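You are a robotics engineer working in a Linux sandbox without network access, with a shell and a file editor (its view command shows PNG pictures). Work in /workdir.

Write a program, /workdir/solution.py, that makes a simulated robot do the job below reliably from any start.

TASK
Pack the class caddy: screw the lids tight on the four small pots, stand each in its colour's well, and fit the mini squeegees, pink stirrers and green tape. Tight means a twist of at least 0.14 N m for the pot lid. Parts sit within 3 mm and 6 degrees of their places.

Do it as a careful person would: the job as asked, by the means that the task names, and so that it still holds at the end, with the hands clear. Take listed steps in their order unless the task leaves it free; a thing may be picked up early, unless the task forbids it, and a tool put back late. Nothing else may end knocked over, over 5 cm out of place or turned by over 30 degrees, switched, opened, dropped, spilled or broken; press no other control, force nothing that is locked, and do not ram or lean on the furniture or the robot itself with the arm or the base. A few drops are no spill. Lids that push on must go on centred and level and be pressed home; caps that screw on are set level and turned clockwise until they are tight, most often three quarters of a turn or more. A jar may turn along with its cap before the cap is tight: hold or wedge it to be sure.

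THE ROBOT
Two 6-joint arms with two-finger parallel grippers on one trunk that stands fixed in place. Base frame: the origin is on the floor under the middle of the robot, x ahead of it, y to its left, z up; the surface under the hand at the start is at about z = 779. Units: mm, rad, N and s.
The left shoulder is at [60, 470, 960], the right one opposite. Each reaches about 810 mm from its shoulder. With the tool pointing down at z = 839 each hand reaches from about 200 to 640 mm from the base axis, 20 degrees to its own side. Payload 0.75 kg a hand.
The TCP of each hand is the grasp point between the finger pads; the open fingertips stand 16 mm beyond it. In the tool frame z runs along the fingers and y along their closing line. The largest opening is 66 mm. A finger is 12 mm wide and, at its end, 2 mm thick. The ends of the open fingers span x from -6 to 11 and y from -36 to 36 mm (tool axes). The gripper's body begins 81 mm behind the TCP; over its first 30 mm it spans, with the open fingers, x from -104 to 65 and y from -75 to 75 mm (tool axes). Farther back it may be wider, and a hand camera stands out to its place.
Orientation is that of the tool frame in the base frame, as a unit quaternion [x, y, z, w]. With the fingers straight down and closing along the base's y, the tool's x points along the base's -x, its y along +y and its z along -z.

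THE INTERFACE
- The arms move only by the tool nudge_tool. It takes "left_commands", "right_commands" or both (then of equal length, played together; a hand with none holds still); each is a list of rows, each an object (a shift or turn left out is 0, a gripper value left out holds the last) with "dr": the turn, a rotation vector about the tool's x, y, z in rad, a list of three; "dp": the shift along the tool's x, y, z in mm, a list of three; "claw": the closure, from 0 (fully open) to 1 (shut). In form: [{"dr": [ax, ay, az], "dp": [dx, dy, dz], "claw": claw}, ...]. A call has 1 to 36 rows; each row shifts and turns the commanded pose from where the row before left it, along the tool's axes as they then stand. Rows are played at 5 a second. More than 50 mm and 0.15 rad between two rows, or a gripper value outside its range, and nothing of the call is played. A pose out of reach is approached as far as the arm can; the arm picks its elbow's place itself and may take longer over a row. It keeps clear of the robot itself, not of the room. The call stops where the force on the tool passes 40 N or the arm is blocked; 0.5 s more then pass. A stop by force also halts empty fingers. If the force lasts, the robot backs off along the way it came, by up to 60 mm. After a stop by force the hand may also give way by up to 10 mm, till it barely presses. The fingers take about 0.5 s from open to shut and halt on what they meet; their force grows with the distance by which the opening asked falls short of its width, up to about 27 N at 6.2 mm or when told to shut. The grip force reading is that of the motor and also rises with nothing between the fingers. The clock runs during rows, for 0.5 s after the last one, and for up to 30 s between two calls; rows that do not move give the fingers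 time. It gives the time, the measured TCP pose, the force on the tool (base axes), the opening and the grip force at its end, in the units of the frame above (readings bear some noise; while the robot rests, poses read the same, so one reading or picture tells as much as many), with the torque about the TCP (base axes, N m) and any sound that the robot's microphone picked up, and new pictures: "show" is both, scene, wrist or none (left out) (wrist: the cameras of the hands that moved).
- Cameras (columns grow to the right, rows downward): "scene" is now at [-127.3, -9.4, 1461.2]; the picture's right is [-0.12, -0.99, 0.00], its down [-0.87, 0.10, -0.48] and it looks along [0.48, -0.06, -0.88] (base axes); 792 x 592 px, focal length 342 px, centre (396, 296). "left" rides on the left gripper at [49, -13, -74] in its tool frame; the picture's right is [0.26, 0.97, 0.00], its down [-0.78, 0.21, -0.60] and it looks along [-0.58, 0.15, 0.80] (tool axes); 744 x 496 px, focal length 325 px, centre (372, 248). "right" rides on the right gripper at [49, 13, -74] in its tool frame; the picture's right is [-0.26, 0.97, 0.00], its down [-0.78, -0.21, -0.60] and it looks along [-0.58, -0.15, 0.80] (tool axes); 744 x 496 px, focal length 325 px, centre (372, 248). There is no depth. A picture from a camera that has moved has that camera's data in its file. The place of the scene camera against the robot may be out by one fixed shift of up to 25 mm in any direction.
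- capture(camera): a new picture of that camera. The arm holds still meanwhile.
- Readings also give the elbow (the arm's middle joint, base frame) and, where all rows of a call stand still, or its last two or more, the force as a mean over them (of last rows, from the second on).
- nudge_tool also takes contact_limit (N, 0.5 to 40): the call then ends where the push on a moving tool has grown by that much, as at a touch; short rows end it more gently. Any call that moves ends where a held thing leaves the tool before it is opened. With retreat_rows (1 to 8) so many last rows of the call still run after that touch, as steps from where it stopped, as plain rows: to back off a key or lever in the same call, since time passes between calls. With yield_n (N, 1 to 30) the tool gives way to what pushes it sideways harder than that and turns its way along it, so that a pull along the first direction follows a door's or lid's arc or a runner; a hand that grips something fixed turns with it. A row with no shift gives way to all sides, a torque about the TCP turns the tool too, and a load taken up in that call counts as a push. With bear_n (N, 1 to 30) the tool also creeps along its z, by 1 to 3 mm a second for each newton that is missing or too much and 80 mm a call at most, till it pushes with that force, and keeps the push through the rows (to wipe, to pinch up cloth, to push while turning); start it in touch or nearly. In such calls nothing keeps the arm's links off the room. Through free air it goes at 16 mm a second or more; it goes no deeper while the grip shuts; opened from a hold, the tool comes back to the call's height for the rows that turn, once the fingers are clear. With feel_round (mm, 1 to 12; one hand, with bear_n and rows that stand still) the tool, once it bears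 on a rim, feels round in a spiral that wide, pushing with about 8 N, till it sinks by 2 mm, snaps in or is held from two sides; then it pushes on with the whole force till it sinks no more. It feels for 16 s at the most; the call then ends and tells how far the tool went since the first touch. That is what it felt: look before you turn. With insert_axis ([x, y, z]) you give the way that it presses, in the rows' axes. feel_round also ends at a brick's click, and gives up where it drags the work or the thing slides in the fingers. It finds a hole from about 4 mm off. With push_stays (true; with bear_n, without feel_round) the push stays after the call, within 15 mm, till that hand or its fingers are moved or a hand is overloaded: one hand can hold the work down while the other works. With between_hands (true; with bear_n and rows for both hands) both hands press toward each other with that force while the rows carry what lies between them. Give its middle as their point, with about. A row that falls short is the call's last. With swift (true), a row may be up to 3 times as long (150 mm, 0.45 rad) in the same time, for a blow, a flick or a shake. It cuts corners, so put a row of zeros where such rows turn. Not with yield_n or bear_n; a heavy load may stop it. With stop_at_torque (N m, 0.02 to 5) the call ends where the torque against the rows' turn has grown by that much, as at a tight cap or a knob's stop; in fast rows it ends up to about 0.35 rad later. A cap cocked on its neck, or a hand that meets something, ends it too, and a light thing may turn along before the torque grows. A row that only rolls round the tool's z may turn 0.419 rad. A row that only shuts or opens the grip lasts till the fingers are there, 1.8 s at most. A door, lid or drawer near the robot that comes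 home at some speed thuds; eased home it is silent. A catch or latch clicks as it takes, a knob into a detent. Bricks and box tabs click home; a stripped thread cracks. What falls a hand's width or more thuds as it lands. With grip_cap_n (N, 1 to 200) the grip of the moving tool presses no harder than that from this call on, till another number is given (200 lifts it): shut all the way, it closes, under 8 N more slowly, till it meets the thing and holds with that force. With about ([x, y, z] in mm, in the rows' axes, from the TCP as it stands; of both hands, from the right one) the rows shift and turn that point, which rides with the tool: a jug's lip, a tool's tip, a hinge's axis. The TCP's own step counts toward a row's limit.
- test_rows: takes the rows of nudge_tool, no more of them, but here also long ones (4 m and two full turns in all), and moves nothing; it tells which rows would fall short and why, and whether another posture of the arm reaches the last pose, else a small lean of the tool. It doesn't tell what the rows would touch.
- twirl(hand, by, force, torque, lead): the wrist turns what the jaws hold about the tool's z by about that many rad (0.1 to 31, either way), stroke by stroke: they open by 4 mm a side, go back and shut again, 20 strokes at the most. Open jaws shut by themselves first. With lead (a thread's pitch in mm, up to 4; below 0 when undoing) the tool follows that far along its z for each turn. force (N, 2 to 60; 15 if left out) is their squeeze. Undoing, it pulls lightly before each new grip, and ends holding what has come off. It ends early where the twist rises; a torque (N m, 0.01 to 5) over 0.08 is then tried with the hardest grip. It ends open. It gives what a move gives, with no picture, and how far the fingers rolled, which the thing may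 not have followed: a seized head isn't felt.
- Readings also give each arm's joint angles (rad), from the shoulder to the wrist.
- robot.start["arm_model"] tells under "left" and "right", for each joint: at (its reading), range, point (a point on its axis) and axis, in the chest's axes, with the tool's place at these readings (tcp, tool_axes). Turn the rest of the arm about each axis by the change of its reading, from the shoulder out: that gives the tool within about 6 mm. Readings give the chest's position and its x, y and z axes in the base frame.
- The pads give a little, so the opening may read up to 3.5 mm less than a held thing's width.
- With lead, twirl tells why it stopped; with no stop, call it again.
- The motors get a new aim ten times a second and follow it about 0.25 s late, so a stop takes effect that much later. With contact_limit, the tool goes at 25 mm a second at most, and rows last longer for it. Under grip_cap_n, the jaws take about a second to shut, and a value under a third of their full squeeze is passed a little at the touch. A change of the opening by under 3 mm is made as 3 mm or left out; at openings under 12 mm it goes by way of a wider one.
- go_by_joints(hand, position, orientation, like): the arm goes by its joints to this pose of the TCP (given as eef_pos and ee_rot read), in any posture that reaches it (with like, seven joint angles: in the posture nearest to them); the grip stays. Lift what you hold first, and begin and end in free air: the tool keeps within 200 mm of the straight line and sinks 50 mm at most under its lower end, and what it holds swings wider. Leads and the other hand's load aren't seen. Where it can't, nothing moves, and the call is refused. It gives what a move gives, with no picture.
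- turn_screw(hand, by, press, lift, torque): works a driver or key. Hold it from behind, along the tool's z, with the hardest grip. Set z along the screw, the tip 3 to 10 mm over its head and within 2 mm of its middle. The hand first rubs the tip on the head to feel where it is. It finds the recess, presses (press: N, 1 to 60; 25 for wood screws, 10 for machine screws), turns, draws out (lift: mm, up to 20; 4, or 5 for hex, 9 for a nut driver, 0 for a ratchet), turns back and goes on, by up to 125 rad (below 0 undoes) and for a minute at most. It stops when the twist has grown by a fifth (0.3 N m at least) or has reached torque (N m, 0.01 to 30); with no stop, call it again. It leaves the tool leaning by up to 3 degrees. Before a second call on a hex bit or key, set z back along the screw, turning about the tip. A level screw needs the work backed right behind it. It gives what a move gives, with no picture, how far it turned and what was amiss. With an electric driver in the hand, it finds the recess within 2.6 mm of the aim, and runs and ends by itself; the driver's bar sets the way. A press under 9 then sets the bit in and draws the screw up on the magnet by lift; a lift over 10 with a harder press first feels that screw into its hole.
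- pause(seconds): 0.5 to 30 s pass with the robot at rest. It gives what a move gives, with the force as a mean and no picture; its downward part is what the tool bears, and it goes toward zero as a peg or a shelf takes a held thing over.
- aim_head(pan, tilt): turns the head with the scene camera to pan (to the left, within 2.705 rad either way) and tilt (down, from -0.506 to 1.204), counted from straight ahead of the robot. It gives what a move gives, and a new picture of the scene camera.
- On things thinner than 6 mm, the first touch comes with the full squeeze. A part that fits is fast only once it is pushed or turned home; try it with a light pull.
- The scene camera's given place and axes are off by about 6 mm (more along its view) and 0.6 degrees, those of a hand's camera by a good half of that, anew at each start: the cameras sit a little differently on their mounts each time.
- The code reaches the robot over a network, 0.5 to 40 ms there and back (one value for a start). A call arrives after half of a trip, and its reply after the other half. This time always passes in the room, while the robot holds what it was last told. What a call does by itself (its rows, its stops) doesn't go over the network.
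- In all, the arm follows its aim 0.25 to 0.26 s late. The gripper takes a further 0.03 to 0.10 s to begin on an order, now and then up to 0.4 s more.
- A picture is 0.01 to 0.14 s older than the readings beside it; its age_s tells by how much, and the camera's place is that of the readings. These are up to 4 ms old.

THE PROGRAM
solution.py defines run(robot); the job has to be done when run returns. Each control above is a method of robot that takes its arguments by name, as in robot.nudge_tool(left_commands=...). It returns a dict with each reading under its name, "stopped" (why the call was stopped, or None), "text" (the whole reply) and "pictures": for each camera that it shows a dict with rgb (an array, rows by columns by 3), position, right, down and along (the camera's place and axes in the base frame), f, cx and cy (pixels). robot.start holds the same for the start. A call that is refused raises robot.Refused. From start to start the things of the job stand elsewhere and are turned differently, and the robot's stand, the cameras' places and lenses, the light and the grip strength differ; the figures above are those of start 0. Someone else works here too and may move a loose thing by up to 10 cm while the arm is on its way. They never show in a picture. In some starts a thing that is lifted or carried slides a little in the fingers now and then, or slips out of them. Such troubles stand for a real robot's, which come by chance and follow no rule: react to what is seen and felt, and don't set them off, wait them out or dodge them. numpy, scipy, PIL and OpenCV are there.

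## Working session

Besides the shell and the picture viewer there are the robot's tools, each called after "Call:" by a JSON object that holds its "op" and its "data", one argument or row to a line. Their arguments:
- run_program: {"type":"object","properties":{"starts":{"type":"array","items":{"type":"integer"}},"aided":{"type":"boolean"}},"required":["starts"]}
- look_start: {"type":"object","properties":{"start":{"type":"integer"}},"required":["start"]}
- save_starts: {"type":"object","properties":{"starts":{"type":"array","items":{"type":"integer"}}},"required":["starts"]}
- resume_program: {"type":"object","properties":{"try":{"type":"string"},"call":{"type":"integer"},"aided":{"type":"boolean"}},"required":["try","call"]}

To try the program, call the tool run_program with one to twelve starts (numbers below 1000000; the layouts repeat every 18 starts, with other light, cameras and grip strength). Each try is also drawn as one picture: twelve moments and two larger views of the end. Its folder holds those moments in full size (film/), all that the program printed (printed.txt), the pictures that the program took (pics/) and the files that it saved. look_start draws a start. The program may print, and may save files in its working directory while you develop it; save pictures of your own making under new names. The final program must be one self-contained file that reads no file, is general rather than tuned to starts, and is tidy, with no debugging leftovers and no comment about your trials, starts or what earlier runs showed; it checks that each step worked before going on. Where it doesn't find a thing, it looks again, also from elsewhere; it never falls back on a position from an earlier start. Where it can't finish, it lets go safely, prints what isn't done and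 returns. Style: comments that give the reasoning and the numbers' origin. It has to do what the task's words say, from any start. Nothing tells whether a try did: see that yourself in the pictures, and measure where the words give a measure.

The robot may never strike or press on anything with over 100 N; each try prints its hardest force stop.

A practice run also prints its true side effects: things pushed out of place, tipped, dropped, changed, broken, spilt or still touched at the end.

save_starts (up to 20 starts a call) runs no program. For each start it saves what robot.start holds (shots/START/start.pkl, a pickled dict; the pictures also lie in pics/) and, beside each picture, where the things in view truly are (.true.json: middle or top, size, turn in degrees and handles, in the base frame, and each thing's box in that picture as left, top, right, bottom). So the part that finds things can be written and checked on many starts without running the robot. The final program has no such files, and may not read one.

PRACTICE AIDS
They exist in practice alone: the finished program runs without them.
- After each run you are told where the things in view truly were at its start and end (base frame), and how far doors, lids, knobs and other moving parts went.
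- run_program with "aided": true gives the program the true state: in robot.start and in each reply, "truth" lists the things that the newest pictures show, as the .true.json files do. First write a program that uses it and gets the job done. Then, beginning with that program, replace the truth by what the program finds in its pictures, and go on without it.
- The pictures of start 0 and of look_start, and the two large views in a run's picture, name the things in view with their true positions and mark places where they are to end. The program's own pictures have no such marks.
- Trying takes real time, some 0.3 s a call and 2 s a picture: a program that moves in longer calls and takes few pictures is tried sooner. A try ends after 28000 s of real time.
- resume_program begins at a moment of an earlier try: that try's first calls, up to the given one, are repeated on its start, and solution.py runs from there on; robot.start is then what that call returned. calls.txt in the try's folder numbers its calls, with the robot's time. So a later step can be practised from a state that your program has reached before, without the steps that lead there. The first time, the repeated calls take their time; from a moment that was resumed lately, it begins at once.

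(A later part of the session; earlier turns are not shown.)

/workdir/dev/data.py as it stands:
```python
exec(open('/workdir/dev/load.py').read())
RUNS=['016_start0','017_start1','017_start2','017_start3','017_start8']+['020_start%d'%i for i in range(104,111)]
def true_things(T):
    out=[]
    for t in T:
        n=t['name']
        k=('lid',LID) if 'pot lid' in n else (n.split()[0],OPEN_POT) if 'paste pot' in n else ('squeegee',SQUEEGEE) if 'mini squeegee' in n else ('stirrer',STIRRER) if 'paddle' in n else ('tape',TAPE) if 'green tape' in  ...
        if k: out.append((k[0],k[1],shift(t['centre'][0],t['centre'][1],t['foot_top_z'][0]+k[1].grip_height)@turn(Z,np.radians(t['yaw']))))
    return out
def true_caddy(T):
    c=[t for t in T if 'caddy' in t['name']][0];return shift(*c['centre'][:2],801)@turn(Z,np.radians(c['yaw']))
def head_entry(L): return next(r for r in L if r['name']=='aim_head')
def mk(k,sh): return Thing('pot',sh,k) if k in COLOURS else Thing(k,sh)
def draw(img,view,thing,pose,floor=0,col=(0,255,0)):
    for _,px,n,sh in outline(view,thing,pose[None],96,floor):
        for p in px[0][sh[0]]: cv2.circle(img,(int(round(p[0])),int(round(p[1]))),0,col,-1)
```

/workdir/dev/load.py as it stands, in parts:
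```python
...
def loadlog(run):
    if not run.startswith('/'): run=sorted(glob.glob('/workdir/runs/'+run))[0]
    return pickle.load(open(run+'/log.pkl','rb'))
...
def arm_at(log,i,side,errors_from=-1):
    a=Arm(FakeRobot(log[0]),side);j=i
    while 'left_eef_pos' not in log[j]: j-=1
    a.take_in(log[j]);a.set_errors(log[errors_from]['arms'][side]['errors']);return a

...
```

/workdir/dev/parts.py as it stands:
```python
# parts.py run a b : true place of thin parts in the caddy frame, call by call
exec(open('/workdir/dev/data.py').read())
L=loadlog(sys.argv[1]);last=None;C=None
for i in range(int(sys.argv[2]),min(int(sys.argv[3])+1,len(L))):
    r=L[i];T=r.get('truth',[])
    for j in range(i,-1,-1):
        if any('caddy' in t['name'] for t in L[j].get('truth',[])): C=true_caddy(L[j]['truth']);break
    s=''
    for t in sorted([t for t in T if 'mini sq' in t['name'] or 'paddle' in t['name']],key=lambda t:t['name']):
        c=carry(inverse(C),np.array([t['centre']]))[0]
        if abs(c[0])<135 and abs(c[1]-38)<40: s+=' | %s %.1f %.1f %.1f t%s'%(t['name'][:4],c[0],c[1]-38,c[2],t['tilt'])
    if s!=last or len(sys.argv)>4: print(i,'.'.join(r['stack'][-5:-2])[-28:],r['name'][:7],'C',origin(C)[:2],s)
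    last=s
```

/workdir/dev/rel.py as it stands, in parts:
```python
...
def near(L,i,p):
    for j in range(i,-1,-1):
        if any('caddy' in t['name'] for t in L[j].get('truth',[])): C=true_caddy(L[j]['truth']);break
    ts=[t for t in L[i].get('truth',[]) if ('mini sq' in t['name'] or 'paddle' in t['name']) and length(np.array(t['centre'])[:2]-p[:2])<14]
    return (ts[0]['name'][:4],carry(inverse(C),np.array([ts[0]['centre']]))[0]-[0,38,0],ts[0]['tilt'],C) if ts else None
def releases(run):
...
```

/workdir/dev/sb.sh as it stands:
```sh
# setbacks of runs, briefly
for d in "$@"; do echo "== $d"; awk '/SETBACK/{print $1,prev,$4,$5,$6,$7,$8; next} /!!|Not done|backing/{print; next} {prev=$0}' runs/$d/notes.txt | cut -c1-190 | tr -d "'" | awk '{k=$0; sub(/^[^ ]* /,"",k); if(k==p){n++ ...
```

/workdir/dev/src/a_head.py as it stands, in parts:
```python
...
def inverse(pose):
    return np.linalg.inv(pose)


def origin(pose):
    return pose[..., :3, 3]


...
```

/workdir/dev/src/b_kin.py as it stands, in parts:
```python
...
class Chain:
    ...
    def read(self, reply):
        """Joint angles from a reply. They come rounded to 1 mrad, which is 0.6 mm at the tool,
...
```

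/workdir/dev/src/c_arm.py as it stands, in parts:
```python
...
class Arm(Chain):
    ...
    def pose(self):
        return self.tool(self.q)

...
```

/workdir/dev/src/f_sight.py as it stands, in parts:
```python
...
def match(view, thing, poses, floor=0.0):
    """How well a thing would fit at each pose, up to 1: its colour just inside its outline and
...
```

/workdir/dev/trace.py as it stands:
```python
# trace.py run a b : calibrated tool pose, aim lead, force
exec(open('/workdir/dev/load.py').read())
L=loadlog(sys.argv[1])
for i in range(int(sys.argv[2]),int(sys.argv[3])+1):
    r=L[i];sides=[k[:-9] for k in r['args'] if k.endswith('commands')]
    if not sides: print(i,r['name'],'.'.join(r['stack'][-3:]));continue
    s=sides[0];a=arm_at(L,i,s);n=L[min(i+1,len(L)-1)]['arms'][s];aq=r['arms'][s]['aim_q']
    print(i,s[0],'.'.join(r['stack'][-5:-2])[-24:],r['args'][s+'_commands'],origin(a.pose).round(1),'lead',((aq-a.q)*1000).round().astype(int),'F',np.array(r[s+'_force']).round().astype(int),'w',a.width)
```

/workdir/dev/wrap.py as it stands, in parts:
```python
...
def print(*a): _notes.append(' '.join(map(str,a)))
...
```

Call:
{"op": "run_program", "data": {
  "starts": [18,19,24,27],
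  "aided": true
}}

```text
start 18: the program ran to its end; ended at 537 s after 526 calls; force stops 0; side effects: none; picture: runs/035_start18/film.png
truly, at the start (base frame, mm): class caddy middle [438.0, 44.0, 800.0], turned -97.0 degrees; red paste pot middle [280.0, 167.0, 797.0], turned 171.0 degrees; yellow paste pot middle [415.0, 285.0, 797.0], turned -96.0 degrees; white paste pot middle [312.0, 288.0, 797.0], turned -155.0 degrees; blue paste pot middle [489.0, 253.0, 797.0], turned -1.0 degrees; mini squeegee middle [400.0, -193.0, 810.0], turned -100.0 degrees; paddle stirrer middle [390.0, -249.0, 826.0], turned -100.0 degrees; mini squeegee middle [449.0, -202.0, 810.0], turned -100.0 degrees; paddle stirrer middle [439.0, -258.0, 826.0], turned -100.0 degrees; green tape roll middle [266.0, -225.0, 786.0], turned -122.0 degrees; pot lid middle [281.0, 90.0, 785.0], turned -164.0 degrees; pot lid middle [219.0, -5.0, 785.0], turned -126.0 degrees; pot lid middle [235.0, 234.0, 785.0], turned 173.0 degrees; pot lid middle [279.0, -95.0, 785.0], turned -61.0 degrees; drying block middle [421.0, -221.0, 793.0], turned -100.0 degrees; backing sheet middle [672.0, 110.0, 779.0], its own corners [[522.0, 340.0, 779.0], [522.0, -120.0, 779.0], [822.0, -120.0, 779.0], [822.0, 340.0, 779.0]], 100% lying open
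truly, at the end (base frame, mm): class caddy middle [429.0, 40.0, 800.0], turned -98.0 degrees; red paste pot middle [280.0, 167.0, 797.0], turned 171.0 degrees; yellow paste pot middle [415.0, 285.0, 797.0], turned -96.0 degrees; white paste pot middle [312.0, 288.0, 797.0], turned -155.0 degrees; blue paste pot middle [489.0, 253.0, 797.0], turned -1.0 degrees; mini squeegee middle [471.0, 81.0, 812.0], turned -98.0 degrees; paddle stirrer middle [390.0, -249.0, 826.0], turned -101.0 degrees; mini squeegee middle [449.0, -202.0, 810.0], turned -101.0 degrees; paddle stirrer middle [450.0, -66.0, 828.0], turned -98.0 degrees; green tape roll middle [266.0, -225.0, 786.0], turned -122.0 degrees; pot lid middle [281.0, 90.0, 785.0], turned -164.0 degrees; pot lid middle [219.0, -5.0, 785.0], turned -126.0 degrees; pot lid middle [235.0, 234.0, 785.0], turned 173.0 degrees; pot lid middle [279.0, -95.0, 785.0], turned -61.0 degrees; drying block middle [420.0, -221.0, 793.0], turned -101.0 degrees; screen transfer middle [703.0, -450.0, 789.0], its own corners [[556.0, -222.0, 789.0], [556.0, -679.0, 789.0], [850.0, -679.0, 789.0], [850.0, -222.0, 789.0]], 99% lying open
setbacks 13 not done 0

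start 19: the program ran to its end; ended at 645 s after 701 calls; force stops 0; side effects: none; picture: runs/035_start19/film.png
truly, at the start (base frame, mm): class caddy middle [465.0, -65.0, 800.0], turned -90.0 degrees; red paste pot middle [334.0, 108.0, 797.0], turned -61.0 degrees; yellow paste pot middle [480.0, 191.0, 797.0], turned -166.0 degrees; white paste pot middle [347.0, 184.0, 797.0], turned 91.0 degrees; blue paste pot middle [461.0, 118.0, 797.0], turned -71.0 degrees; mini squeegee middle [383.0, -259.0, 810.0], turned -94.0 degrees; paddle stirrer middle [379.0, -316.0, 826.0], turned -94.0 degrees; mini squeegee middle [433.0, -263.0, 810.0], turned -94.0 degrees; paddle stirrer middle [428.0, -320.0, 826.0], turned -94.0 degrees; green tape roll middle [547.0, -300.0, 787.0], turned 97.0 degrees; pot lid middle [315.0, 6.0, 785.0], turned 123.0 degrees; pot lid middle [331.0, -161.0, 785.0], turned -115.0 degrees; pot lid middle [305.0, -301.0, 785.0], turned 82.0 degrees; pot lid middle [449.0, -395.0, 785.0], turned -136.0 degrees; drying block middle [406.0, -285.0, 793.0], turned -94.0 degrees
truly, at the end (base frame, mm): class caddy middle [449.0, -67.0, 800.0], turned -90.0 degrees; red paste pot middle [334.0, 108.0, 797.0], turned -61.0 degrees; yellow paste pot middle [480.0, 191.0, 797.0], turned -166.0 degrees; white paste pot middle [347.0, 184.0, 797.0], turned 91.0 degrees; blue paste pot middle [461.0, 118.0, 797.0], turned -71.0 degrees; mini squeegee middle [382.0, -260.0, 810.0], turned -94.0 degrees; paddle stirrer middle [489.0, -170.0, 829.0], turned -89.0 degrees; mini squeegee middle [489.0, -22.0, 812.0], turned 90.0 degrees; paddle stirrer middle [427.0, -321.0, 826.0], turned -94.0 degrees; green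 tape roll middle [547.0, -300.0, 787.0], turned 97.0 degrees; pot lid middle [315.0, 6.0, 785.0], turned 123.0 degrees; pot lid middle [331.0, -161.0, 785.0], turned -115.0 degrees; pot lid middle [305.0, -301.0, 785.0], turned 82.0 degrees; pot lid middle [449.0, -395.0, 785.0], turned -136.0 degrees; drying block middle [405.0, -286.0, 793.0], turned -94.0 degrees
setbacks 14 not done 0

start 24: the program crashed; ended at 719 s after 706 calls; force stops 0; side effects: kit stirrer0 is still touched; picture: runs/035_start24/film.png
truly, at the start (base frame, mm): class caddy middle [543.0, 43.0, 800.0], turned -86.0 degrees; red paste pot middle [343.0, 225.0, 797.0], turned -37.0 degrees; yellow paste pot middle [585.0, 254.0, 797.0], turned 177.0 degrees; white paste pot middle [408.0, 135.0, 797.0], turned -52.0 degrees; blue paste pot middle [432.0, 244.0, 797.0], turned 72.0 degrees; mini squeegee middle [480.0, -143.0, 810.0], turned -79.0 degrees; paddle stirrer middle [492.0, -199.0, 826.0], turned -79.0 degrees; mini squeegee middle [529.0, -134.0, 810.0], turned -79.0 degrees; paddle stirrer middle [541.0, -189.0, 826.0], turned -79.0 degrees; green tape roll middle [414.0, -107.0, 786.0], turned 89.0 degrees; pot lid middle [339.0, -87.0, 785.0], turned 31.0 degrees; pot lid middle [412.0, 60.0, 785.0], turned -100.0 degrees; pot lid middle [415.0, -40.0, 785.0], turned -108.0 degrees; pot lid middle [396.0, -222.0, 785.0], turned 76.0 degrees; drying block middle [510.0, -162.0, 793.0], turned -79.0 degrees
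truly, at the end (base frame, mm): class caddy middle [548.0, -109.0, 832.0], turned -99.0 degrees; red paste pot middle [343.0, 225.0, 797.0], turned -37.0 degrees; yellow paste pot middle [585.0, 254.0, 797.0], turned 177.0 degrees; white paste pot middle [408.0, 135.0, 797.0], turned -52.0 degrees; blue paste pot middle [432.0, 244.0, 797.0], turned 72.0 degrees; mini squeegee middle [674.0, -4.0, 783.0], turned 52.0 degrees; paddle stirrer middle [501.0, -71.0, 893.0], turned -87.0 degrees; paddle stirrer middle [531.0, -264.0, 826.0], turned -103.0 degrees; green tape roll middle [414.0, -107.0, 786.0], turned 89.0 degrees; pot lid middle [339.0, -87.0, 785.0], turned 31.0 degrees; pot lid middle [412.0, 60.0, 785.0], turned -100.0 degrees; pot lid middle [415.0, -40.0, 785.0], turned -108.0 degrees; pot lid middle [396.0, -222.0, 785.0], turned 76.0 degrees; drying block middle [515.0, -225.0, 793.0], turned -103.0 degrees; backing sheet middle [773.0, 111.0, 779.0], its own corners [[625.0, 342.0, 779.0], [622.0, -118.0, 779.0], [922.0, -120.0, 779.0], [925.0, 340.0, 779.0]], 100% lying open
setbacks 10 not done 0
Traceback (most recent call last):
  File "solution.py", line 2054, in run
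    try: (globals().get('main') or _run)(SPY)
         ~~~~~~~~~~~~~~~~~~~~~~~~~~~~~~~^^^^^
  File "solution.py", line 2082, in main
    j.clear_hands();j.survey.head_view()
    ~~~~~~~~~~~~~^^
  File "solution.py", line 1997, in clear_hands
    self.hands.hold_nothing_but(None)
    ~~~~~~~~~~~~~~~~~~~~~~~~~~~^^^^^^
  File "solution.py", line 1470, in hold_nothing_but
    self.set_aside(arm)
    ~~~~~~~~~~~~~~^^^^^
  File "solution.py", line 1465, in set_aside
    self.put_down(arm, Leg(self.world, thing, places[np.argmin(tolls)], TABLE, any_grip, rest=True).pose)
                       ~~~^^^^^^^^^^^^^^^^^^^^^^^^^^^^^^^^^^^^^^^^^^^^^^^^^^^^^^^^^^^^^^^^^^^^^^^^^
  File "solution.py", line 1296, in __init__
    route, hand = self.best_route(costs.min(-1), tolls, thing)
                  ~~~~~~~~~~~~~~~^^^^^^^^^^^^^^^^^^^^^^^^^^^^^
  File "solution.py", line 1324, in best_route
    raise Setback(f"no grip takes the {thing.name} to its place")
<run_path>.Setback: no grip takes the stirrer to its place

start 27: the program ran to its end; ended at 818 s after 817 calls; force stops 0; side effects: none; picture: runs/035_start27/film.png
truly, at the start (base frame, mm): class caddy middle [548.0, 31.0, 800.0], turned -91.0 degrees; red paste pot middle [403.0, 175.0, 797.0], turned 177.0 degrees; yellow paste pot middle [503.0, 228.0, 797.0], turned 4.0 degrees; white paste pot middle [418.0, 253.0, 797.0], turned -50.0 degrees; blue paste pot middle [601.0, 219.0, 797.0], turned 52.0 degrees; mini squeegee middle [550.0, -148.0, 810.0], turned -100.0 degrees; paddle stirrer middle [540.0, -204.0, 826.0], turned -100.0 degrees; mini squeegee middle [599.0, -156.0, 810.0], turned -100.0 degrees; paddle stirrer middle [589.0, -212.0, 826.0], turned -100.0 degrees; green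 tape roll middle [493.0, -371.0, 786.0], turned -127.0 degrees; pot lid middle [413.0, 87.0, 785.0], turned -106.0 degrees; pot lid middle [432.0, -14.0, 785.0], turned -166.0 degrees; pot lid middle [568.0, -365.0, 785.0], turned -169.0 degrees; pot lid middle [440.0, -159.0, 785.0], turned -104.0 degrees; drying block middle [570.0, -175.0, 793.0], turned -100.0 degrees
truly, at the end (base frame, mm): class caddy middle [536.0, 21.0, 800.0], turned -90.0 degrees; red paste pot middle [403.0, 175.0, 797.0], turned 177.0 degrees; yellow paste pot middle [503.0, 228.0, 797.0], turned 4.0 degrees; white paste pot middle [418.0, 253.0, 797.0], turned -50.0 degrees; blue paste pot middle [601.0, 219.0, 797.0], turned 52.0 degrees; mini squeegee middle [572.0, 116.0, 812.0], turned -90.0 degrees; paddle stirrer middle [451.0, -288.0, 781.0], turned -30.0 degrees; mini squeegee middle [599.0, -155.0, 810.0], turned -100.0 degrees; paddle stirrer middle [589.0, -211.0, 826.0], turned -100.0 degrees; green tape roll middle [493.0, -371.0, 786.0], turned -127.0 degrees; pot lid middle [413.0, 87.0, 785.0], turned -106.0 degrees; pot lid middle [432.0, -14.0, 785.0], turned -166.0 degrees; pot lid middle [568.0, -365.0, 785.0], turned -169.0 degrees; pot lid middle [440.0, -159.0, 785.0], turned -104.0 degrees; drying block middle [570.0, -174.0, 793.0], turned -100.0 degrees
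setbacks 13 not done 0
```

```bash
cd /workdir; sh dev/sb.sh 035_start24; grep -n -A40 "SET" runs/035_start24/notes.txt | tail -50 | cut -c1-220
```

```text
== 035_start24
[190 x: the squeegee does not sit right [run]    
      (x2)
[363 x: the stirrer does not sit right [run]    
      (x6)
[689 x: the right arm does not reach there [__init__, bring, pick, slide] 
[701 x: the caddy is not where it was seen [run, goes_in, aim]  
76-[470 498]   [-1.17  1.56 -2.22] [ 2.82  0.89 -0.72] [ 0.28 -0.75 -1.45] [-0.37  0.27 -5.49] home [  0.89  -0.04 -15.86] lean -0.92
77-[471 498]   release [  0.9   -0.23 -15.69]
78-[475 502]   seat stirrer [ 0.47 -2.3  -0.44  0.04  0.   -0.02] True
79:[475 502] SET 2.2 1.2
80-[493 520]   [-0.42 -0.67 -2.25] [-0.24 -0.68 -3.21] home [ -1.58  -1.94 -15.15] lean 0.78
81-[497 523]   release [ -1.56   0.11 -14.75]
82-[501 526]   seat stirrer [ 0.98 -5.34 -0.61  0.09  0.01  0.03] False
83-x: the stirrer does not sit right
84:[501 526] SETBACK ['run']
85:[507 532] SET -2.2 -1.2
86-[525 545]   [ 0.69 -1.18 -0.16] [-0.47  0.02 -4.13] home [ -0.86  -1.76 -15.32] lean 0.78
87-[526 546]   release [  0.49  -0.71 -14.98]
88-[530 549]   seat stirrer [-0.13  6.46 -0.25 -0.05 -0.01  0.03] False
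89-x: the stirrer does not sit right
90:[530 549] SETBACK ['run']
91:[536 555] SET 1.2 0.9
92-[548 569]   caddy fit 0.0 0
93-[548 569]   vantage [  0 -45  14]
94-[577 592]   [ 0.79 -0.19 -0.5 ] [-1.49  0.48  0.22] [-1.07  1.2  -2.38] [-0.52  1.45 -4.55] home [ -0.73   0.76 -14.46] lean -0.90
95-[578 593]   release [ -0.59   0.92 -14.66]
96-[582 597]   seat stirrer [-0.51  2.96 -0.25 -0.03  0.   -0.  ] True
97:[582 597] SET -1.2 -0.9
98-[592 605]   caddy fit 0.0 0
99-[592 605]   vantage [  0 -45  14]
100-[600 611]   [-0.1   0.28 -4.46] home [  0.32   0.11 -15.02] lean -0.91
101-[601 612]   release [  0.8   -0.33 -14.92]
102-[605 615]   seat stirrer [ 0.7  -6.43 -0.13  0.11  0.    0.  ] False
103-x: the stirrer does not sit right
104:[605 615] SETBACK ['run']
105:[611 621] SET 1.2 1.8
106-[634 642]   [ 1.5  -0.12  0.57] [-0.87 -3.64  0.15] [-0.9  -0.94 -4.87] home [ -1.73  -1.89 -14.73] lean 0.78
107-[638 645]   release [  0.02   0.54 -14.71]
108-[642 648]   seat stirrer [-1.39  0.   -0.01  0.   -0.01 -0.  ] True
109:[642 648] SET -1.2 -1.8
110-[671 677]   [ 2.35 -0.68 -0.37] [ 0.03 -0.61 -1.75] [-0.61 -1.77 -3.44] home [ -0.76  -1.77 -15.93] lean 0.78
111-[672 678]   release [  0.52  -1.49 -15.45]
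112-[676 682]   seat stirrer [-0.34  6.22 -0.25 -0.03 -0.01  0.04] False
113-x: the stirrer does not sit right
114:[676 682] SETBACK ['run']
115:[682 688] SET 2.2 1.2
116-x: the right arm does not reach there
117:[689 695] SETBACK ['__init__', 'bring', 'pick', 'slide']
118:[693 698] SET -2.2 -1.2
119-[697 710]   caddy fit 0.1282051282051282 5
120-[697 710]   vantage [ 0  0 14]
121-[701 715]   caddy fit 0.09701492537313433 13
122-[701 715]   vantage [ 0  0 14]
123-x: the caddy is not where it was seen
124:[701 715] SETBACK ['run', 'goes_in', 'aim']
125-[706 719] end; cpu 42 pictures 138
```

```bash
cd /workdir; python3 dev/trace.py 035_start24 682 700;  python3 dev/parts.py 035_start24 676 700 all; python3 dev/see.py 035_start24 676-701 0.55
```

```text
682 go_by_joints attempt.back_off.agree_on_aim
683 r __init__.bring.pick 2 [508.2 -38.4 929.4] lead [  0 -22  -7  -2   0   0] F [4 4 0] w 22.8
684 r pick.travel.follow 2 [547.  -32.4 896.4] lead [  1  -6 -18  -7  -3  -2] F [-10 -12   2] w 22.8
685 capture bring.pick.hand_view
686 r pick.slide.follow 4 [567.7 -25.7 875. ] lead [  0 -12 -11  -4   3   2] F [-14 -17   0] w 22.8
687 r settle.slide.follow 2 [578.2 -27.7 862.6] lead [ -1   2 -34   0   7  -8] F [-15 -17   3] w 22.8
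688 r settle.slide.follow 1 [579.8 -26.8 862.3] lead [  4 -17   1  -7  -9   3] F [-3 -3  2] w 22.8
689 r __init__.bring.pick 2 [579.9 -26.  862.1] lead [  3 -16  -1  -7  -3   5] F [4 6 2] w 14.9
690 l run.main.attempt 1 [ 361.4  417.2 1074.4] lead [  0 -11  -8   0   0   0] F [1 0 0] w 49.8
691 go_by_joints attempt.back_off.agree_on_aim
692 r run.main.attempt 1 [579.9 -26.  862.2] lead [  3 -16  -2  -4  -3   4] F [3 3 4] w 14.9
693 go_by_joints attempt.back_off.agree_on_aim
694 r park.travel.follow 19 [ 366.1 -398.9 1069.1] lead [ -1 -27  -4   8   5  -1] F [11  3 -1] w 15.2
695 aim_head attempt.update.head_view
696 r aim.travel.follow 21 [497.3 -65.1 891.3] lead [  1  -7 -14  -3   1   4] F [-3 -3  3] w 15.2
697 capture goes_in.aim.hand_view
698 r aim.travel.follow 2 [496.9 -66.  909. ] lead [  1 -32 -17  -2   0   2] F [ 1  1 -7] w 15.2
699 r aim.travel.follow 11 [503.4 -64.7 909.2] lead [ -5  -7 -16   4   4  -3] F [-15 -16  -3] w 15.2
700 r aim.travel.follow 1 [503.2 -64.3 897.9] lead [ -4  -3   8  -1 -11   4] F [0 2 8] w 15.2
676 main.attempt.pack capture C [536.  31.]  | mini -94.6 -0.3 11.0 t0 | padd 68.1 3.4 27.0 t6
677 run.main.attempt nudge_t C [536.  31.]  | mini -94.6 -0.3 11.0 t0 | padd 68.1 3.4 27.0 t6
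678 run.main.attempt go_by_j C [536.  31.]  | mini -94.6 -0.3 11.0 t0 | padd 68.1 3.4 27.0 t6
679 run.main.attempt nudge_t C [536.  31.]  | mini -94.6 -0.3 11.0 t0 | padd 68.1 3.4 27.0 t6
680 main.attempt.back_off nudge_t C [536.  31.]  | mini -94.6 -0.3 11.0 t0 | padd 68.1 3.4 27.0 t6
681 back_off.slide.follow nudge_t C [536.  31.]  | mini -94.6 -0.3 11.0 t0 | padd 68.1 3.4 27.0 t6
682 run.main.attempt go_by_j C [536.  31.]  | mini -94.6 -0.3 11.0 t0 | padd 68.1 3.4 27.0 t6
683 __init__.bring.pick nudge_t C [536.  31.]  | mini -94.6 -0.3 11.0 t0 | padd 68.1 3.4 27.0 t6
684 pick.travel.follow nudge_t C [536.  31.]  | mini -94.6 -0.3 11.0 t0 | padd 68.1 3.4 27.0 t6
685 pack.__init__.bring capture C [536.  31.]  | mini -94.6 -0.3 11.0 t0 | padd 68.1 3.4 27.0 t6
686 pick.slide.follow nudge_t C [536.  31.]  | mini -94.6 -0.3 11.0 t0 | padd 68.1 3.4 27.0 t6
687 settle.slide.follow nudge_t C [536.  31.]  | mini -94.6 -0.3 11.0 t0 | padd 68.1 3.4 27.0 t6
688 settle.slide.follow nudge_t C [536.  31.]  | mini -94.6 -0.3 11.0 t0 | padd 68.1 3.4 27.0 t6
689 __init__.bring.pick nudge_t C [536.  31.]  | mini -94.6 -0.3 11.0 t0 | padd 68.1 3.4 27.0 t6
690 run.main.attempt nudge_t C [536.  31.]  | mini -94.6 -0.3 11.0 t0 | padd 68.1 3.4 27.0 t6
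691 run.main.attempt go_by_j C [536.  31.]  | mini -94.6 -0.3 11.0 t0 | padd 68.1 3.4 27.0 t6
692 run.main.attempt nudge_t C [536.  31.]  | mini -94.6 -0.3 11.0 t0 | padd 68.1 3.4 27.0 t6
693 run.main.attempt go_by_j C [536.  31.]  | mini -94.6 -0.3 11.0 t0 | padd 68.1 3.4 27.0 t6
694 park.travel.follow nudge_t C [ 314. -334.]  | mini -95.5 3.7 197.0 t16 | padd 69.5 7.5 235.0 t13
695 run.main.attempt aim_hea C [ 314. -334.]  | mini -95.5 3.7 197.0 t16 | padd 69.5 7.5 235.0 t13
696 aim.travel.follow nudge_t C [ 548. -110.]  | mini 98.3 -25.5 9.0 t1
697 pack.run.goes_in capture C [ 548. -110.]  | mini 98.3 -25.5 9.0 t1
698 aim.travel.follow nudge_t C [ 548. -110.]  | mini 98.3 -25.5 9.0 t1
699 aim.travel.follow nudge_t C [ 548. -110.]  | mini 98.3 -25.5 9.0 t1
700 aim.travel.follow nudge_t C [ 545. -109.]  | mini 99.0 -24.1 9.0 t1
```

View /tmp/ov.png

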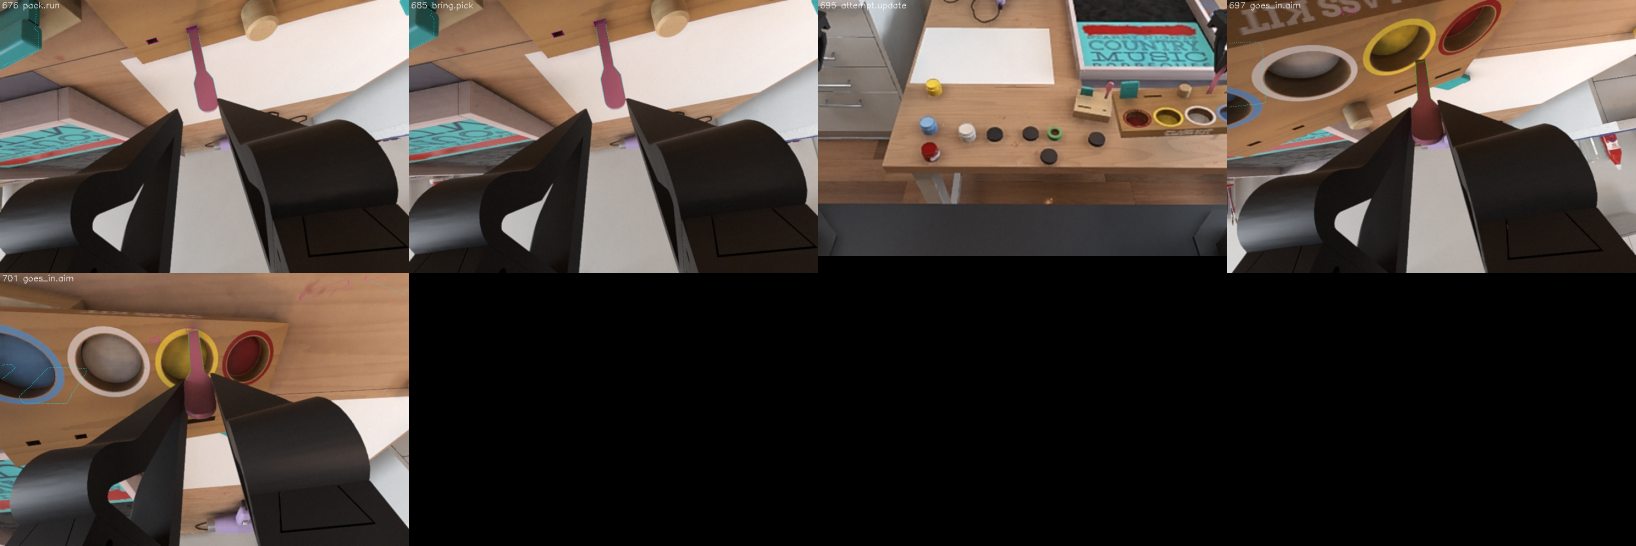

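```bash
cd /workdir; cat > dev/rel2.py <<'EOF'
# rel2.py GLOB : releases by parameter set; y in the held thing's own sense
import re
__name__='x';exec(open('/workdir/dev/rel.py').read())
rows=[]
for run in sorted(sum([glob.glob('/workdir/runs/'+g) for g in sys.argv[1:]],[])):
    sets=[(int(m[1]),m[2]) for m in (re.match(r'\[(\d+) \d+\] SET (.*)',l) for l in open(run+'/notes.txt')) if m]
    L=loadlog(run)
    for x in releases(run):
        i=x[1];s=[v for k,v in sets if k<i][-1];side='left' if x[2]=='l' else 'right'
        a=arm_at(L,i-1,side);g=[g for k,c,sh,p,g,se in L[i]['world']['things'] if g is not None][0]
        C=L[i]['world']['caddy'];P=inverse(C)@a.pose@g;sg=np.sign(P[1,1])
        rows.append((x[3],s,run[-2:],i,x[4],sg*x[5][0],x[6],np.degrees(sg*P[1,2]),sg*(P[1,3]-38),sg*x[9],x[10]))
last=None
for r in sorted(rows):
    if r[:2]!=last: print('\n',*r[:2]);last=r[:2]
    print('   %s %d lean %.2f | true held y %.1f t%d | believed t %.1f head %.1f | after y %.1f t%d'%r[2:])
EOF
python3 dev/rel2.py '035*'
```

```text
 mini -1.2 -0.9
   18 130 lean -0.03 | true held y -1.6 t1 | believed t -1.2 head -0.9 | after y -1.6 t2
   19 120 lean 0.69 | true held y -1.0 t2 | believed t -1.3 head -1.4 | after y -1.0 t2
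   19 265 lean 0.51 | true held y -0.8 t1 | believed t -1.1 head -0.9 | after y -0.8 t2
   24 120 lean 0.29 | true held y -0.7 t2 | believed t -1.3 head -1.8 | after y -0.8 t2
   24 249 lean 0.22 | true held y 0.6 t2 | believed t -1.3 head -1.2 | after y 0.6 t2
   27 118 lean 0.90 | true held y -0.4 t3 | believed t -1.2 head -2.4 | after y -0.4 t3
   27 255 lean 0.37 | true held y -0.7 t1 | believed t -1.1 head -0.2 | after y 2.3 t7

 mini -1.2 -1.8
   18 178 lean -0.08 | true held y -1.5 t1 | believed t -1.3 head -1.8 | after y -1.5 t1
   19 175 lean 0.54 | true held y -1.0 t4 | believed t -1.1 head -2.1 | after y -2.0 t8
   19 327 lean 0.52 | true held y -0.8 t2 | believed t -1.0 head -2.1 | after y -1.8 t5
   24 165 lean 0.24 | true held y -1.3 t1 | believed t -1.2 head -1.8 | after y -1.4 t2
   24 292 lean 0.23 | true held y -1.2 t2 | believed t -1.2 head -1.4 | after y -1.2 t2
   27 160 lean 0.38 | true held y -2.0 t2 | believed t -1.3 head -2.1 | after y -2.0 t2
   27 310 lean 0.37 | true held y 0.3 t1 | believed t -1.0 head -2.8 | after y -0.7 t2

 mini -2.2 -1.2
   18 257 lean -0.01 | true held y -1.2 t3 | believed t -2.3 head -2.0 | after y -1.3 t3
   19 218 lean 0.52 | true held y -0.8 t3 | believed t -2.3 head -1.9 | after y -0.8 t5
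   19 376 lean 0.37 | true held y -0.6 t3 | believed t -2.4 head -2.1 | after y -2.6 t8
   24 212 lean 0.26 | true held y -1.4 t3 | believed t -2.5 head -2.1 | after y 1.6 t3
   24 332 lean -0.13 | true held y -1.2 t2 | believed t -2.1 head -2.8 | after y 1.9 t5
   27 203 lean 0.37 | true held y -1.0 t2 | believed t -2.2 head -1.9 | after y -1.0 t4
   27 355 lean 0.37 | true held y -1.3 t2 | believed t -2.2 head -1.8 | after y -2.3 t6

 mini 1.2 0.9
   18 106 lean 0.78 | true held y 0.4 t1 | believed t 1.2 head 1.2 | after y 1.4 t5
   19 83 lean 0.47 | true held y 1.0 t1 | believed t 1.1 head 1.9 | after y -1.0 t5
   19 244 lean 0.53 | true held y 1.2 t1 | believed t 1.0 head 2.0 | after y 1.2 t2
   24 102 lean 0.80 | true held y 0.2 t1 | believed t 1.4 head 1.5 | after y -1.8 t5
   24 231 lean 0.24 | true held y 1.5 t1 | believed t 1.2 head 1.3 | after y 1.5 t1
   27 233 lean 0.54 | true held y 2.0 t1 | believed t 1.5 head 1.4 | after y 2.0 t2

 mini 1.2 1.8
   18 151 lean 0.11 | true held y 0.5 t1 | believed t 1.4 head 2.0 | after y 2.5 t8
   19 144 lean 0.52 | true held y 1.0 t1 | believed t 1.3 head 2.4 | after y 1.0 t2
   19 288 lean 0.53 | true held y 0.2 t1 | believed t 1.0 head 2.3 | after y -2.8 t8
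   24 141 lean 0.29 | true held y 1.2 t1 | believed t 1.2 head 2.3 | after y 2.2 t2
   24 271 lean 0.28 | true held y 1.0 t1 | believed t 1.0 head 2.2 | after y 0.9 t2
   27 142 lean 0.39 | true held y 1.0 t1 | believed t 1.4 head 1.8 | after y 1.0 t1
   27 285 lean 0.36 | true held y -0.4 t1 | believed t 1.2 head 2.8 | after y 0.6 t2

 mini 2.2 1.2
   18 236 lean 0.14 | true held y 0.7 t3 | believed t 2.4 head 2.3 | after y 0.8 t2
   19 199 lean 0.67 | true held y 1.2 t2 | believed t 2.2 head 2.8 | after y 1.2 t3
   19 352 lean 0.53 | true held y -0.6 t2 | believed t 2.3 head 3.4 | after y 2.4 t8
   24 187 lean 0.29 | true held y 0.6 t2 | believed t 2.2 head 2.5 | after y 2.6 t6
   24 314 lean 0.29 | true held y 0.1 t2 | believed t 2.2 head 2.8 | after y 0.1 t2
   27 183 lean 0.51 | true held y -0.0 t2 | believed t 2.4 head 2.1 | after y -0.0 t2
   27 333 lean 0.37 | true held y 1.3 t2 | believed t 2.4 head 1.6 | after y 2.3 t3

 padd -1.2 -0.9
   18 297 lean 0.12 | true held y -0.2 t1 | believed t -1.2 head -2.3 | after y 3.9 t6
   18 428 lean -0.13 | true held y -0.1 t1 | believed t -1.4 head -1.5 | after y -0.1 t0
   19 429 lean -0.00 | true held y -1.4 t2 | believed t -1.0 head -3.3 | after y -3.4 t6
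   19 590 lean -0.01 | true held y -1.2 t2 | believed t -1.3 head -1.7 | after y -4.2 t6
   24 385 lean 0.79 | true held y -1.1 t2 | believed t -1.2 head -2.1 | after y -4.1 t6
   24 602 lean -0.91 | true held y -0.8 t1 | believed t -1.3 head -1.9 | after y -3.8 t6
   27 494 lean 0.87 | true held y -1.7 t2 | believed t -0.9 head -3.8 | after y -2.7 t6
   27 689 lean 0.69 | true held y -2.8 t4 | believed t -1.2 head -3.2 | after y -3.8 t6

 padd -1.2 -1.8
   18 342 lean 0.13 | true held y -0.0 t2 | believed t -1.2 head -3.1 | after y -3.0 t6
   18 476 lean 0.00 | true held y -2.6 t2 | believed t -1.1 head -3.3 | after y -2.6 t2
   19 498 lean 0.04 | true held y -0.4 t1 | believed t -1.4 head -2.4 | after y 0.5 t1
   19 637 lean -0.00 | true held y -2.2 t4 | believed t -1.1 head -4.5 | after y -3.2 t6
   24 472 lean -0.92 | true held y -0.9 t2 | believed t -1.5 head -2.1 | after y -0.9 t2
   24 673 lean 0.78 | true held y -0.4 t2 | believed t -1.4 head -3.2 | after y -3.4 t6
   27 563 lean 0.76 | true held y -1.6 t2 | believed t -1.1 head -2.9 | after y -2.6 t3
   27 766 lean 0.75 | true held y -1.8 t4 | believed t -1.4 head -4.1 | after y -2.8 t6

 padd -2.2 -1.2
   18 389 lean 0.12 | true held y -2.0 t2 | believed t -2.4 head -3.4 | after y -2.0 t2
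   18 515 lean -0.13 | true held y -1.3 t2 | believed t -2.5 head -3.2 | after y -2.5 t6
   19 549 lean 0.01 | true held y -1.4 t3 | believed t -2.6 head -3.2 | after y -1.4 t4
   19 696 lean 0.01 | true held y -2.0 t2 | believed t -2.3 head -3.1 | after y -2.0 t2
   24 527 lean 0.78 | true held y -2.2 t3 | believed t -2.3 head -3.4 | after y -4.2 t6
   27 615 lean 0.65 | true held y -1.8 t3 | believed t -2.3 head -3.2 | after y -3.8 t6

 padd 1.2 0.9
   18 279 lean 0.13 | true held y 2.0 t1 | believed t 1.3 head 1.6 | after y 2.0 t2
   18 410 lean -0.14 | true held y 1.7 t2 | believed t 1.0 head 2.3 | after y 1.7 t2
   19 402 lean 0.01 | true held y 1.5 t3 | believed t 1.3 head 2.7 | after y 3.5 t6
   19 572 lean 0.01 | true held y 0.8 t2 | believed t 1.3 head 2.1 | after y 1.8 t3
   24 360 lean 0.80 | true held y 0.0 t0 | believed t 1.3 head 1.7 | after y 3.0 t6
   24 579 lean -0.90 | true held y 2.3 t2 | believed t 1.3 head 2.5 | after y 2.3 t2
   27 668 lean 0.75 | true held y 1.2 t1 | believed t 1.1 head 1.3 | after y 0.2 t0

 padd 1.2 1.8
   18 324 lean 0.14 | true held y 1.1 t1 | believed t 1.2 head 2.6 | after y 2.1 t2
   18 449 lean 0.13 | true held y 2.1 t1 | believed t 1.4 head 1.8 | after y 4.2 t6
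   19 464 lean 0.01 | true held y 2.6 t3 | believed t 1.2 head 2.9 | after y 3.6 t6
   19 616 lean -0.02 | true held y 1.8 t2 | believed t 1.3 head 2.7 | after y 1.8 t3
   24 429 lean -0.88 | true held y 1.0 t3 | believed t 0.8 head 3.0 | after y 1.0 t3
   24 639 lean 0.78 | true held y 0.7 t1 | believed t 1.1 head 1.9 | after y -0.3 t1
   27 535 lean -0.91 | true held y 1.7 t3 | believed t 1.4 head 3.1 | after y 3.6 t6
   27 728 lean -0.91 | true held y 2.8 t3 | believed t 0.9 head 2.9 | after y 3.8 t6

 padd 2.2 1.2
   18 370 lean 0.25 | true held y 1.1 t2 | believed t 2.3 head 3.1 | after y 1.1 t3
   18 497 lean -0.15 | true held y 1.6 t2 | believed t 2.2 head 2.5 | after y 2.6 t3
   19 525 lean 0.05 | true held y 2.6 t3 | believed t 2.2 head 2.4 | after y 3.5 t6
   19 672 lean 0.03 | true held y 1.0 t3 | believed t 2.2 head 3.3 | after y 3.0 t6
   24 498 lean 0.78 | true held y 0.8 t2 | believed t 2.2 head 2.8 | after y 2.8 t6
   27 590 lean 0.77 | true held y 1.2 t2 | believed t 2.4 head 3.1 | after y 3.2 t6
   27 793 lean 0.75 | true held y 1.2 t1 | believed t 2.3 head 2.3 | after y 1.2 t1
```

```bash
cd /workdir; cat > dev/rel3.py <<'EOF'
import re
__name__='x';exec(open('/workdir/dev/rel.py').read())
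rows=[]
for run in sorted(sum([glob.glob('/workdir/runs/'+g) for g in sys.argv[1:]],[])):
    L=loadlog(run)
    for x in releases(run):
        i=x[1];side='left' if x[2]=='l' else 'right';j=i
        while 'let_go' in L[j+1]['stack']: j+=1
        a=arm_at(L,i-1,side);g=[g for k,c,sh,p,g,se in L[i]['world']['things'] if g is not None][0]
        C=L[i]['world']['caddy'];P=inverse(C)@a.pose@g;sg=np.sign(P[1,1]);p=origin(a.pose@g)
        s=' '.join('%s y%4.1f t%d z%2.0f |'%(L[k]['stack'][-3][:6],sg*n[1][1],n[2],n[1][2]) for k in range(i-1,j+2) if (n:=near(L,k,p)))
        sx=min([-95,-45,68,103],key=lambda v:abs(v-P[0,3]))
        rows.append((x[3],x[10],'%s %d lean %5.2f hx %4.1f tx %4.1f'%(run[-10:],i,x[4],sg*(P[0,3]-sx),np.degrees(sg*P[0,2])),s,'jump',(x[7]*[sg,sg,1]).round(1),(x[8]*[sg,sg,1]).round(1)))
for r in sorted(rows,key=lambda r:r[:2]): print(r[0],*r[2:])
EOF
python3 dev/rel3.py '035*' | awk 'NR%2==0' | cut -c1-200 | sed 's/  */ /g; s/035_start//; s/settle//; s/let_go//g; s/slide//; s/pack//'
```

```text
mini 35_start24 231 lean 0.24 hx -0.0 tx 0.1 follow y 1.6 t1 z11 | relax y 1.5 t1 z12 |  y 1.5 t1 z11 | follow y 1.5 t1 z11 |  y 1.5 t1 z11 | jump [0.5 0.2 1.1] [-0.1 -0.1 0.2]
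mini 35_start18 130 lean -0.03 hx -0.5 tx 0.0 follow y-1.6 t1 z11 | relax y-1.6 t1 z11 |  y-1.6 t2 z11 | follow y-1.6 t2 z11 |  y-1.6 t2 z11 | jump [ 0.1 -0.2 0.2] [ 0.1 -0.3 -1.1]
mini 35_start19 120 lean 0.69 hx 0.6 tx -0.0 follow y-1.0 t2 z11 | relax y-1.0 t2 z11 |  y-1.0 t2 z11 | follow y-1.0 t2 z11 |  y-1.0 t2 z11 | jump [ 0.1 -0.1 0. ] [ 0.1 0.2 -0.1]
mini 35_start19 244 lean 0.53 hx -0.4 tx -0.0 follow y 1.2 t1 z12 | relax y 1.2 t1 z11 |  y 1.2 t2 z11 | follow y 1.2 t2 z11 |  y 1.2 t2 z11 | jump [-0.4 0. -1. ] [-0.3 0.3 -0.5]
mini 35_start24 120 lean 0.29 hx -0.6 tx 0.2 follow y-0.7 t2 z11 | relax y-0.7 t2 z14 |  y-0.8 t2 z11 | follow y-0.8 t2 z11 |  y-0.8 t2 z11 | jump [0.1 0.1 2.4] [-0.8 0.3 0.2]
mini 35_start24 165 lean 0.24 hx -0.9 tx -0.0 follow y-1.3 t1 z11 | relax y-1.3 t1 z11 |  y-1.4 t2 z11 | follow y-1.4 t2 z11 |  y-1.4 t2 z11 | jump [0. 0.1 0.6] [0.1 0. 0.1]
mini 35_start24 271 lean 0.28 hx 0.4 tx 0.2 follow y 0.9 t1 z11 | relax y 1.0 t1 z12 |  y 0.9 t2 z11 | follow y 0.9 t2 z11 |  y 0.9 t2 z11 | jump [-0.5 -0.2 1.5] [ 0. -0.1 0. ]
mini 35_start24 314 lean 0.29 hx 1.0 tx 0.1 follow y 0.1 t2 z12 | relax y 0.1 t2 z11 |  y 0.1 t2 z11 | follow y 0.1 t2 z11 |  y 0.1 t2 z11 | jump [ 0.2 -0. -0.2] [ 0.2 0.2 -0.1]
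mini 35_start27 183 lean 0.51 hx 0.3 tx 0.0 follow y-0.0 t2 z11 | relax y-0.0 t2 z11 |  y-0.0 t2 z11 | follow y-0.0 t2 z11 |  y-0.0 t2 z11 | jump [-0.1 0.1 0.1] [0.2 0. 0.3]
mini 35_start27 285 lean 0.36 hx 0.5 tx -0.1 follow y-0.4 t1 z11 | relax y-0.4 t1 z11 |  y 0.6 t2 z11 | follow y 0.6 t2 z11 |  y 0.6 t2 z11 | jump [-0.2 0.2 -0.1] [ 0. -0. -0.1]
mini 35_start18 257 lean -0.01 hx -0.7 tx 0.1 follow y-1.3 t3 z11 | relax y-1.2 t3 z11 |  y-1.3 t3 z11 | follow y-1.3 t3 z11 |  y-1.3 t3 z11 | jump [0.6 0.2 0.3] [-0.5 -0.3 -0. ]
mini 35_start24 212 lean 0.26 hx 0.1 tx 0.0 follow y-1.4 t3 z11 | relax y-1.4 t3 z12 |  y-1.4 t2 z11 | follow y 1.6 t3 z11 |  y 1.6 t3 z11 | jump [ 0.2 -0.2 0.7] [-0.1 -0.1 0.1]
mini 35_start27 333 lean 0.37 hx 0.1 tx 0.0 follow y 2.3 t2 z12 | relax y 1.3 t2 z12 |  y 2.3 t3 z11 | follow y 2.3 t3 z11 |  y 2.3 t3 z11 | jump [ 0.1 -0.4 -0. ] [-0. 0. 0.1]
mini 35_start18 106 lean 0.78 hx 0.3 tx -0.0 follow y 0.4 t1 z11 | relax y 0.4 t1 z11 |  y 1.4 t5 z11 | follow y 1.4 t5 z11 |  y 1.4 t5 z11 | jump [0. 0. 0.1] [ 0. -0.6 0.4]
mini 35_start19 218 lean 0.52 hx 0.3 tx 0.0 follow y-0.8 t3 z11 | relax y-0.8 t3 z11 |  y-0.8 t5 z11 | follow y-0.8 t5 z11 |  y-0.8 t5 z11 | jump [-0.7 0.4 -0.1] [-0. 0.6 -0.1]
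mini 35_start24 102 lean 0.80 hx 0.6 tx -0.0 follow y 1.2 t1 z11 | relax y 0.2 t1 z11 |  y-1.8 t5 z11 | follow y-1.8 t5 z11 |  y-1.8 t5 z11 | jump [0.3 0. 0.3] [-0.1 -0.2 0.2]
mini 35_start24 187 lean 0.29 hx -0.1 tx 0.0 follow y 0.6 t2 z11 | relax y 0.6 t2 z11 |  y 2.6 t6 z11 | follow y 2.6 t6 z11 |  y 2.6 t6 z11 | jump [-0.1 -0.2 0.5] [ 0.1 -0. -0. ]
mini 35_start27 255 lean 0.37 hx 0.2 tx 0.1 follow y-0.7 t1 z11 | relax y-0.7 t1 z11 |  y 2.3 t7 z11 | follow y 2.3 t7 z11 |  y 2.3 t7 z11 | jump [-0. 0.2 0.1] [ 0.1 -0. -0.1]
mini 35_start19 175 lean 0.54 hx 1.5 tx -0.2 follow y-1.0 t4 z11 | relax y-1.0 t4 z13 |  y-2.0 t8 z11 | follow y-2.0 t8 z11 |  y-2.0 t8 z11 | jump [ 0.5 -0.2 2.2] [0.1 0.1 0.4]
mini 35_start19 352 lean 0.53 hx -0.4 tx 0.0 follow y 0.4 t2 z11 | relax y-0.6 t2 z11 |  y 2.4 t8 z11 | follow y 2.4 t8 z11 |  y 2.4 t8 z11 | jump [ 0.4 -0.6 -0. ] [-0.1 0.1 0.2]
padd 35_start18 428 lean -0.13 hx -0.6 tx -0.0 follow y-0.1 t1 z28 | relax y-0.1 t1 z28 |  y-0.1 t0 z28 | follow y-0.1 t0 z28 |  y-0.1 t0 z28 | jump [ 0. -0.2 0.2] [-0.1 0. -1.2]
padd 35_start19 498 lean 0.04 hx -1.3 tx -0.1 follow y-0.4 t1 z28 | relax y-0.4 t1 z28 |  y 0.5 t1 z28 | follow y 0.5 t1 z28 |  y 0.5 t1 z28 | jump [ 0.2 -0. -0.1] [ 0.1 -0.1 -0.3]
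padd 35_start27 793 lean 0.75 hx 0.1 tx -0.3 follow y 1.2 t1 z28 | relax y 1.2 t1 z28 |  y 1.2 t2 z28 | follow y 1.2 t1 z28 |  y 1.2 t0 z28 | jump [-0.6 -0.4 -0.4] [-0.1 -0.2 0.3]
padd 35_start18 324 lean 0.14 hx -1.0 tx 0.0 follow y 1.1 t2 z28 | relax y 1.1 t1 z29 |  y 2.1 t2 z28 | follow y 2.1 t2 z28 |  y 2.1 t2 z28 | jump [-0.4 0. 0.7] [-0.1 -0.6 0.1]
padd 35_start18 410 lean -0.14 hx -1.2 tx 0.2 follow y 1.7 t2 z28 | relax y 1.7 t2 z28 |  y 1.7 t2 z28 | follow y 1.7 t2 z28 |  y 1.7 t2 z28 | jump [-0.1 -0.2 0.5] [-0.7 0.5 0.1]
padd 35_start19 696 lean 0.01 hx -0.5 tx -0.1 follow y-2.0 t2 z28 | relax y-2.0 t2 z28 |  y-2.0 t2 z28 | follow y-2.0 t2 z28 |  y-2.0 t2 z28 | jump [ 0.3 -0.2 0.3] [0.1 0. 0.1]
padd 35_start24 579 lean -0.90 hx -0.5 tx 0.1 follow y 2.3 t2 z28 | relax y 2.3 t2 z28 |  y 2.3 t2 z28 | follow y 2.3 t2 z28 |  y 2.3 t2 z28 | jump [0.3 0. 0. ] [-0.3 -0.6 -0.9]
padd 35_start18 497 lean -0.15 hx -0.5 tx 0.1 follow y 1.6 t2 z28 | relax y 1.6 t2 z28 |  y 2.6 t3 z28 | follow y 2.6 t3 z28 |  y 2.6 t3 z28 | jump [-0. -0. 0.8] [ 0.1 0.9 -0.6]
padd 35_start19 616 lean -0.02 hx -0.4 tx -0.1 follow y 1.8 t2 z28 | relax y 1.8 t2 z28 |  y 1.8 t3 z28 | follow y 1.8 t3 z28 |  y 1.8 t3 z28 | jump [-0.1 0. -0. ] [ 0.2 -0. 0.1]
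padd 35_start27 563 lean 0.76 hx -0.4 tx -0.1 follow y-1.6 t2 z28 | relax y-1.6 t2 z28 |  y-2.6 t3 z27 | follow y-2.6 t3 z27 |  y-2.6 t3 z27 | jump [-0.2 0.2 -0.3] [ 0.5 1.5 -0.9]
padd 35_start18 297 lean 0.12 hx 0.7 tx -0.0 follow y-1.1 t1 z28 | relax y-0.2 t1 z28 |  y 3.9 t6 z27 | follow y 3.9 t6 z27 |  y 3.9 t6 z27 | jump [-0.7 0.4 0.6] [ 0.7 -0.6 -0.4]
padd 35_start18 449 lean 0.13 hx -0.8 tx -0.2 follow y 2.1 t1 z28 | relax y 2.1 t1 z28 |  y 4.2 t6 z27 | follow y 4.2 t6 z27 |  y 4.2 t6 z27 | jump [ 0.2 -0.4 0.4] [-0.3 0.2 -0.1]
padd 35_start19 402 lean 0.01 hx -0.4 tx -0.0 follow y 1.5 t3 z28 | relax y 1.5 t3 z28 |  y 3.5 t6 z27 | follow y 3.5 t6 z27 |  y 3.5 t6 z27 | jump [ 0.1 0. -0.1] [-0.1 0.1 -0.7]
padd 35_start19 464 lean 0.01 hx -1.5 tx -0.0 follow y 2.6 t3 z28 | relax y 2.6 t3 z29 |  y 3.6 t6 z27 | follow y 3.6 t6 z27 |  y 3.6 t6 z27 | jump [-0.3 -0.1 0.5] [ 0.1 -0.1 -0.3]
padd 35_start19 590 lean -0.01 hx 0.3 tx -0.2 follow y-2.2 t1 z28 | relax y-1.2 t2 z28 |  y-4.2 t6 z27 | follow y-4.2 t6 z27 |  y-4.2 t6 z27 | jump [-0.4 0.5 0.3] [ 0.1 -0.2 -0. ]
padd 35_start19 672 lean 0.03 hx -0.8 tx 0.0 follow y 2.0 t2 z29 | relax y 1.0 t3 z29 |  y 3.0 t6 z27 | follow y 3.0 t6 z27 |  y 3.0 t6 z27 | jump [ 0.4 -0.4 0.3] [ 0. 0.1 -0. ]
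padd 35_start24 385 lean 0.79 hx 0.1 tx 0.1 follow y-1.1 t1 z28 | relax y-1.1 t2 z28 |  y-4.1 t6 z27 | follow y-4.1 t6 z27 |  y-4.1 t6 z27 | jump [-0.3 0.1 -0.4] [-0.1 0.1 0. ]
padd 35_start24 527 lean 0.78 hx 0.4 tx -0.1 follow y-2.3 t3 z28 | relax y-2.2 t3 z28 |  y-4.2 t6 z27 | follow y-4.2 t6 z27 |  y-4.2 t6 z27 | jump [-0.4 0.3 -0.2] [ 0.1 -0.2 0. ]
padd 35_start24 673 lean 0.78 hx 0.3 tx -0.2 follow y-1.4 t2 z28 | relax y-0.4 t2 z28 |  y-3.4 t6 z27 | follow y-3.4 t6 z27 |  y-3.4 t6 z27 | jump [-0.4 0.3 -0.3] [-0.2 -0. 0.3]
padd 35_start27 535 lean -0.91 hx -0.2 tx 0.2 follow y 1.7 t3 z28 | relax y 1.7 t3 z28 |  y 3.6 t6 z27 | follow y 3.6 t6 z27 |  y 3.6 t6 z27 | jump [ 0.3 0.2 -0. ] [-0.3 -0.6 -0.4]
padd 35_start27 615 lean 0.65 hx 0.6 tx 0.0 follow y-1.8 t3 z28 | relax y-1.8 t3 z29 |  y-3.8 t6 z27 | follow y-3.8 t6 z27 |  y-3.8 t6 z27 | jump [-0.1 -0.2 1.4] [-0.1 -0. 0.1]
padd 35_start27 728 lean -0.91 hx -0.8 tx 0.1 follow y 1.8 t3 z28 | relax y 2.8 t3 z28 |  y 3.8 t6 z27 | follow y 3.8 t6 z27 |  y 3.8 t6 z27 | jump [0.1 0.3 0.3] [-0.1 0.1 0.2]
```

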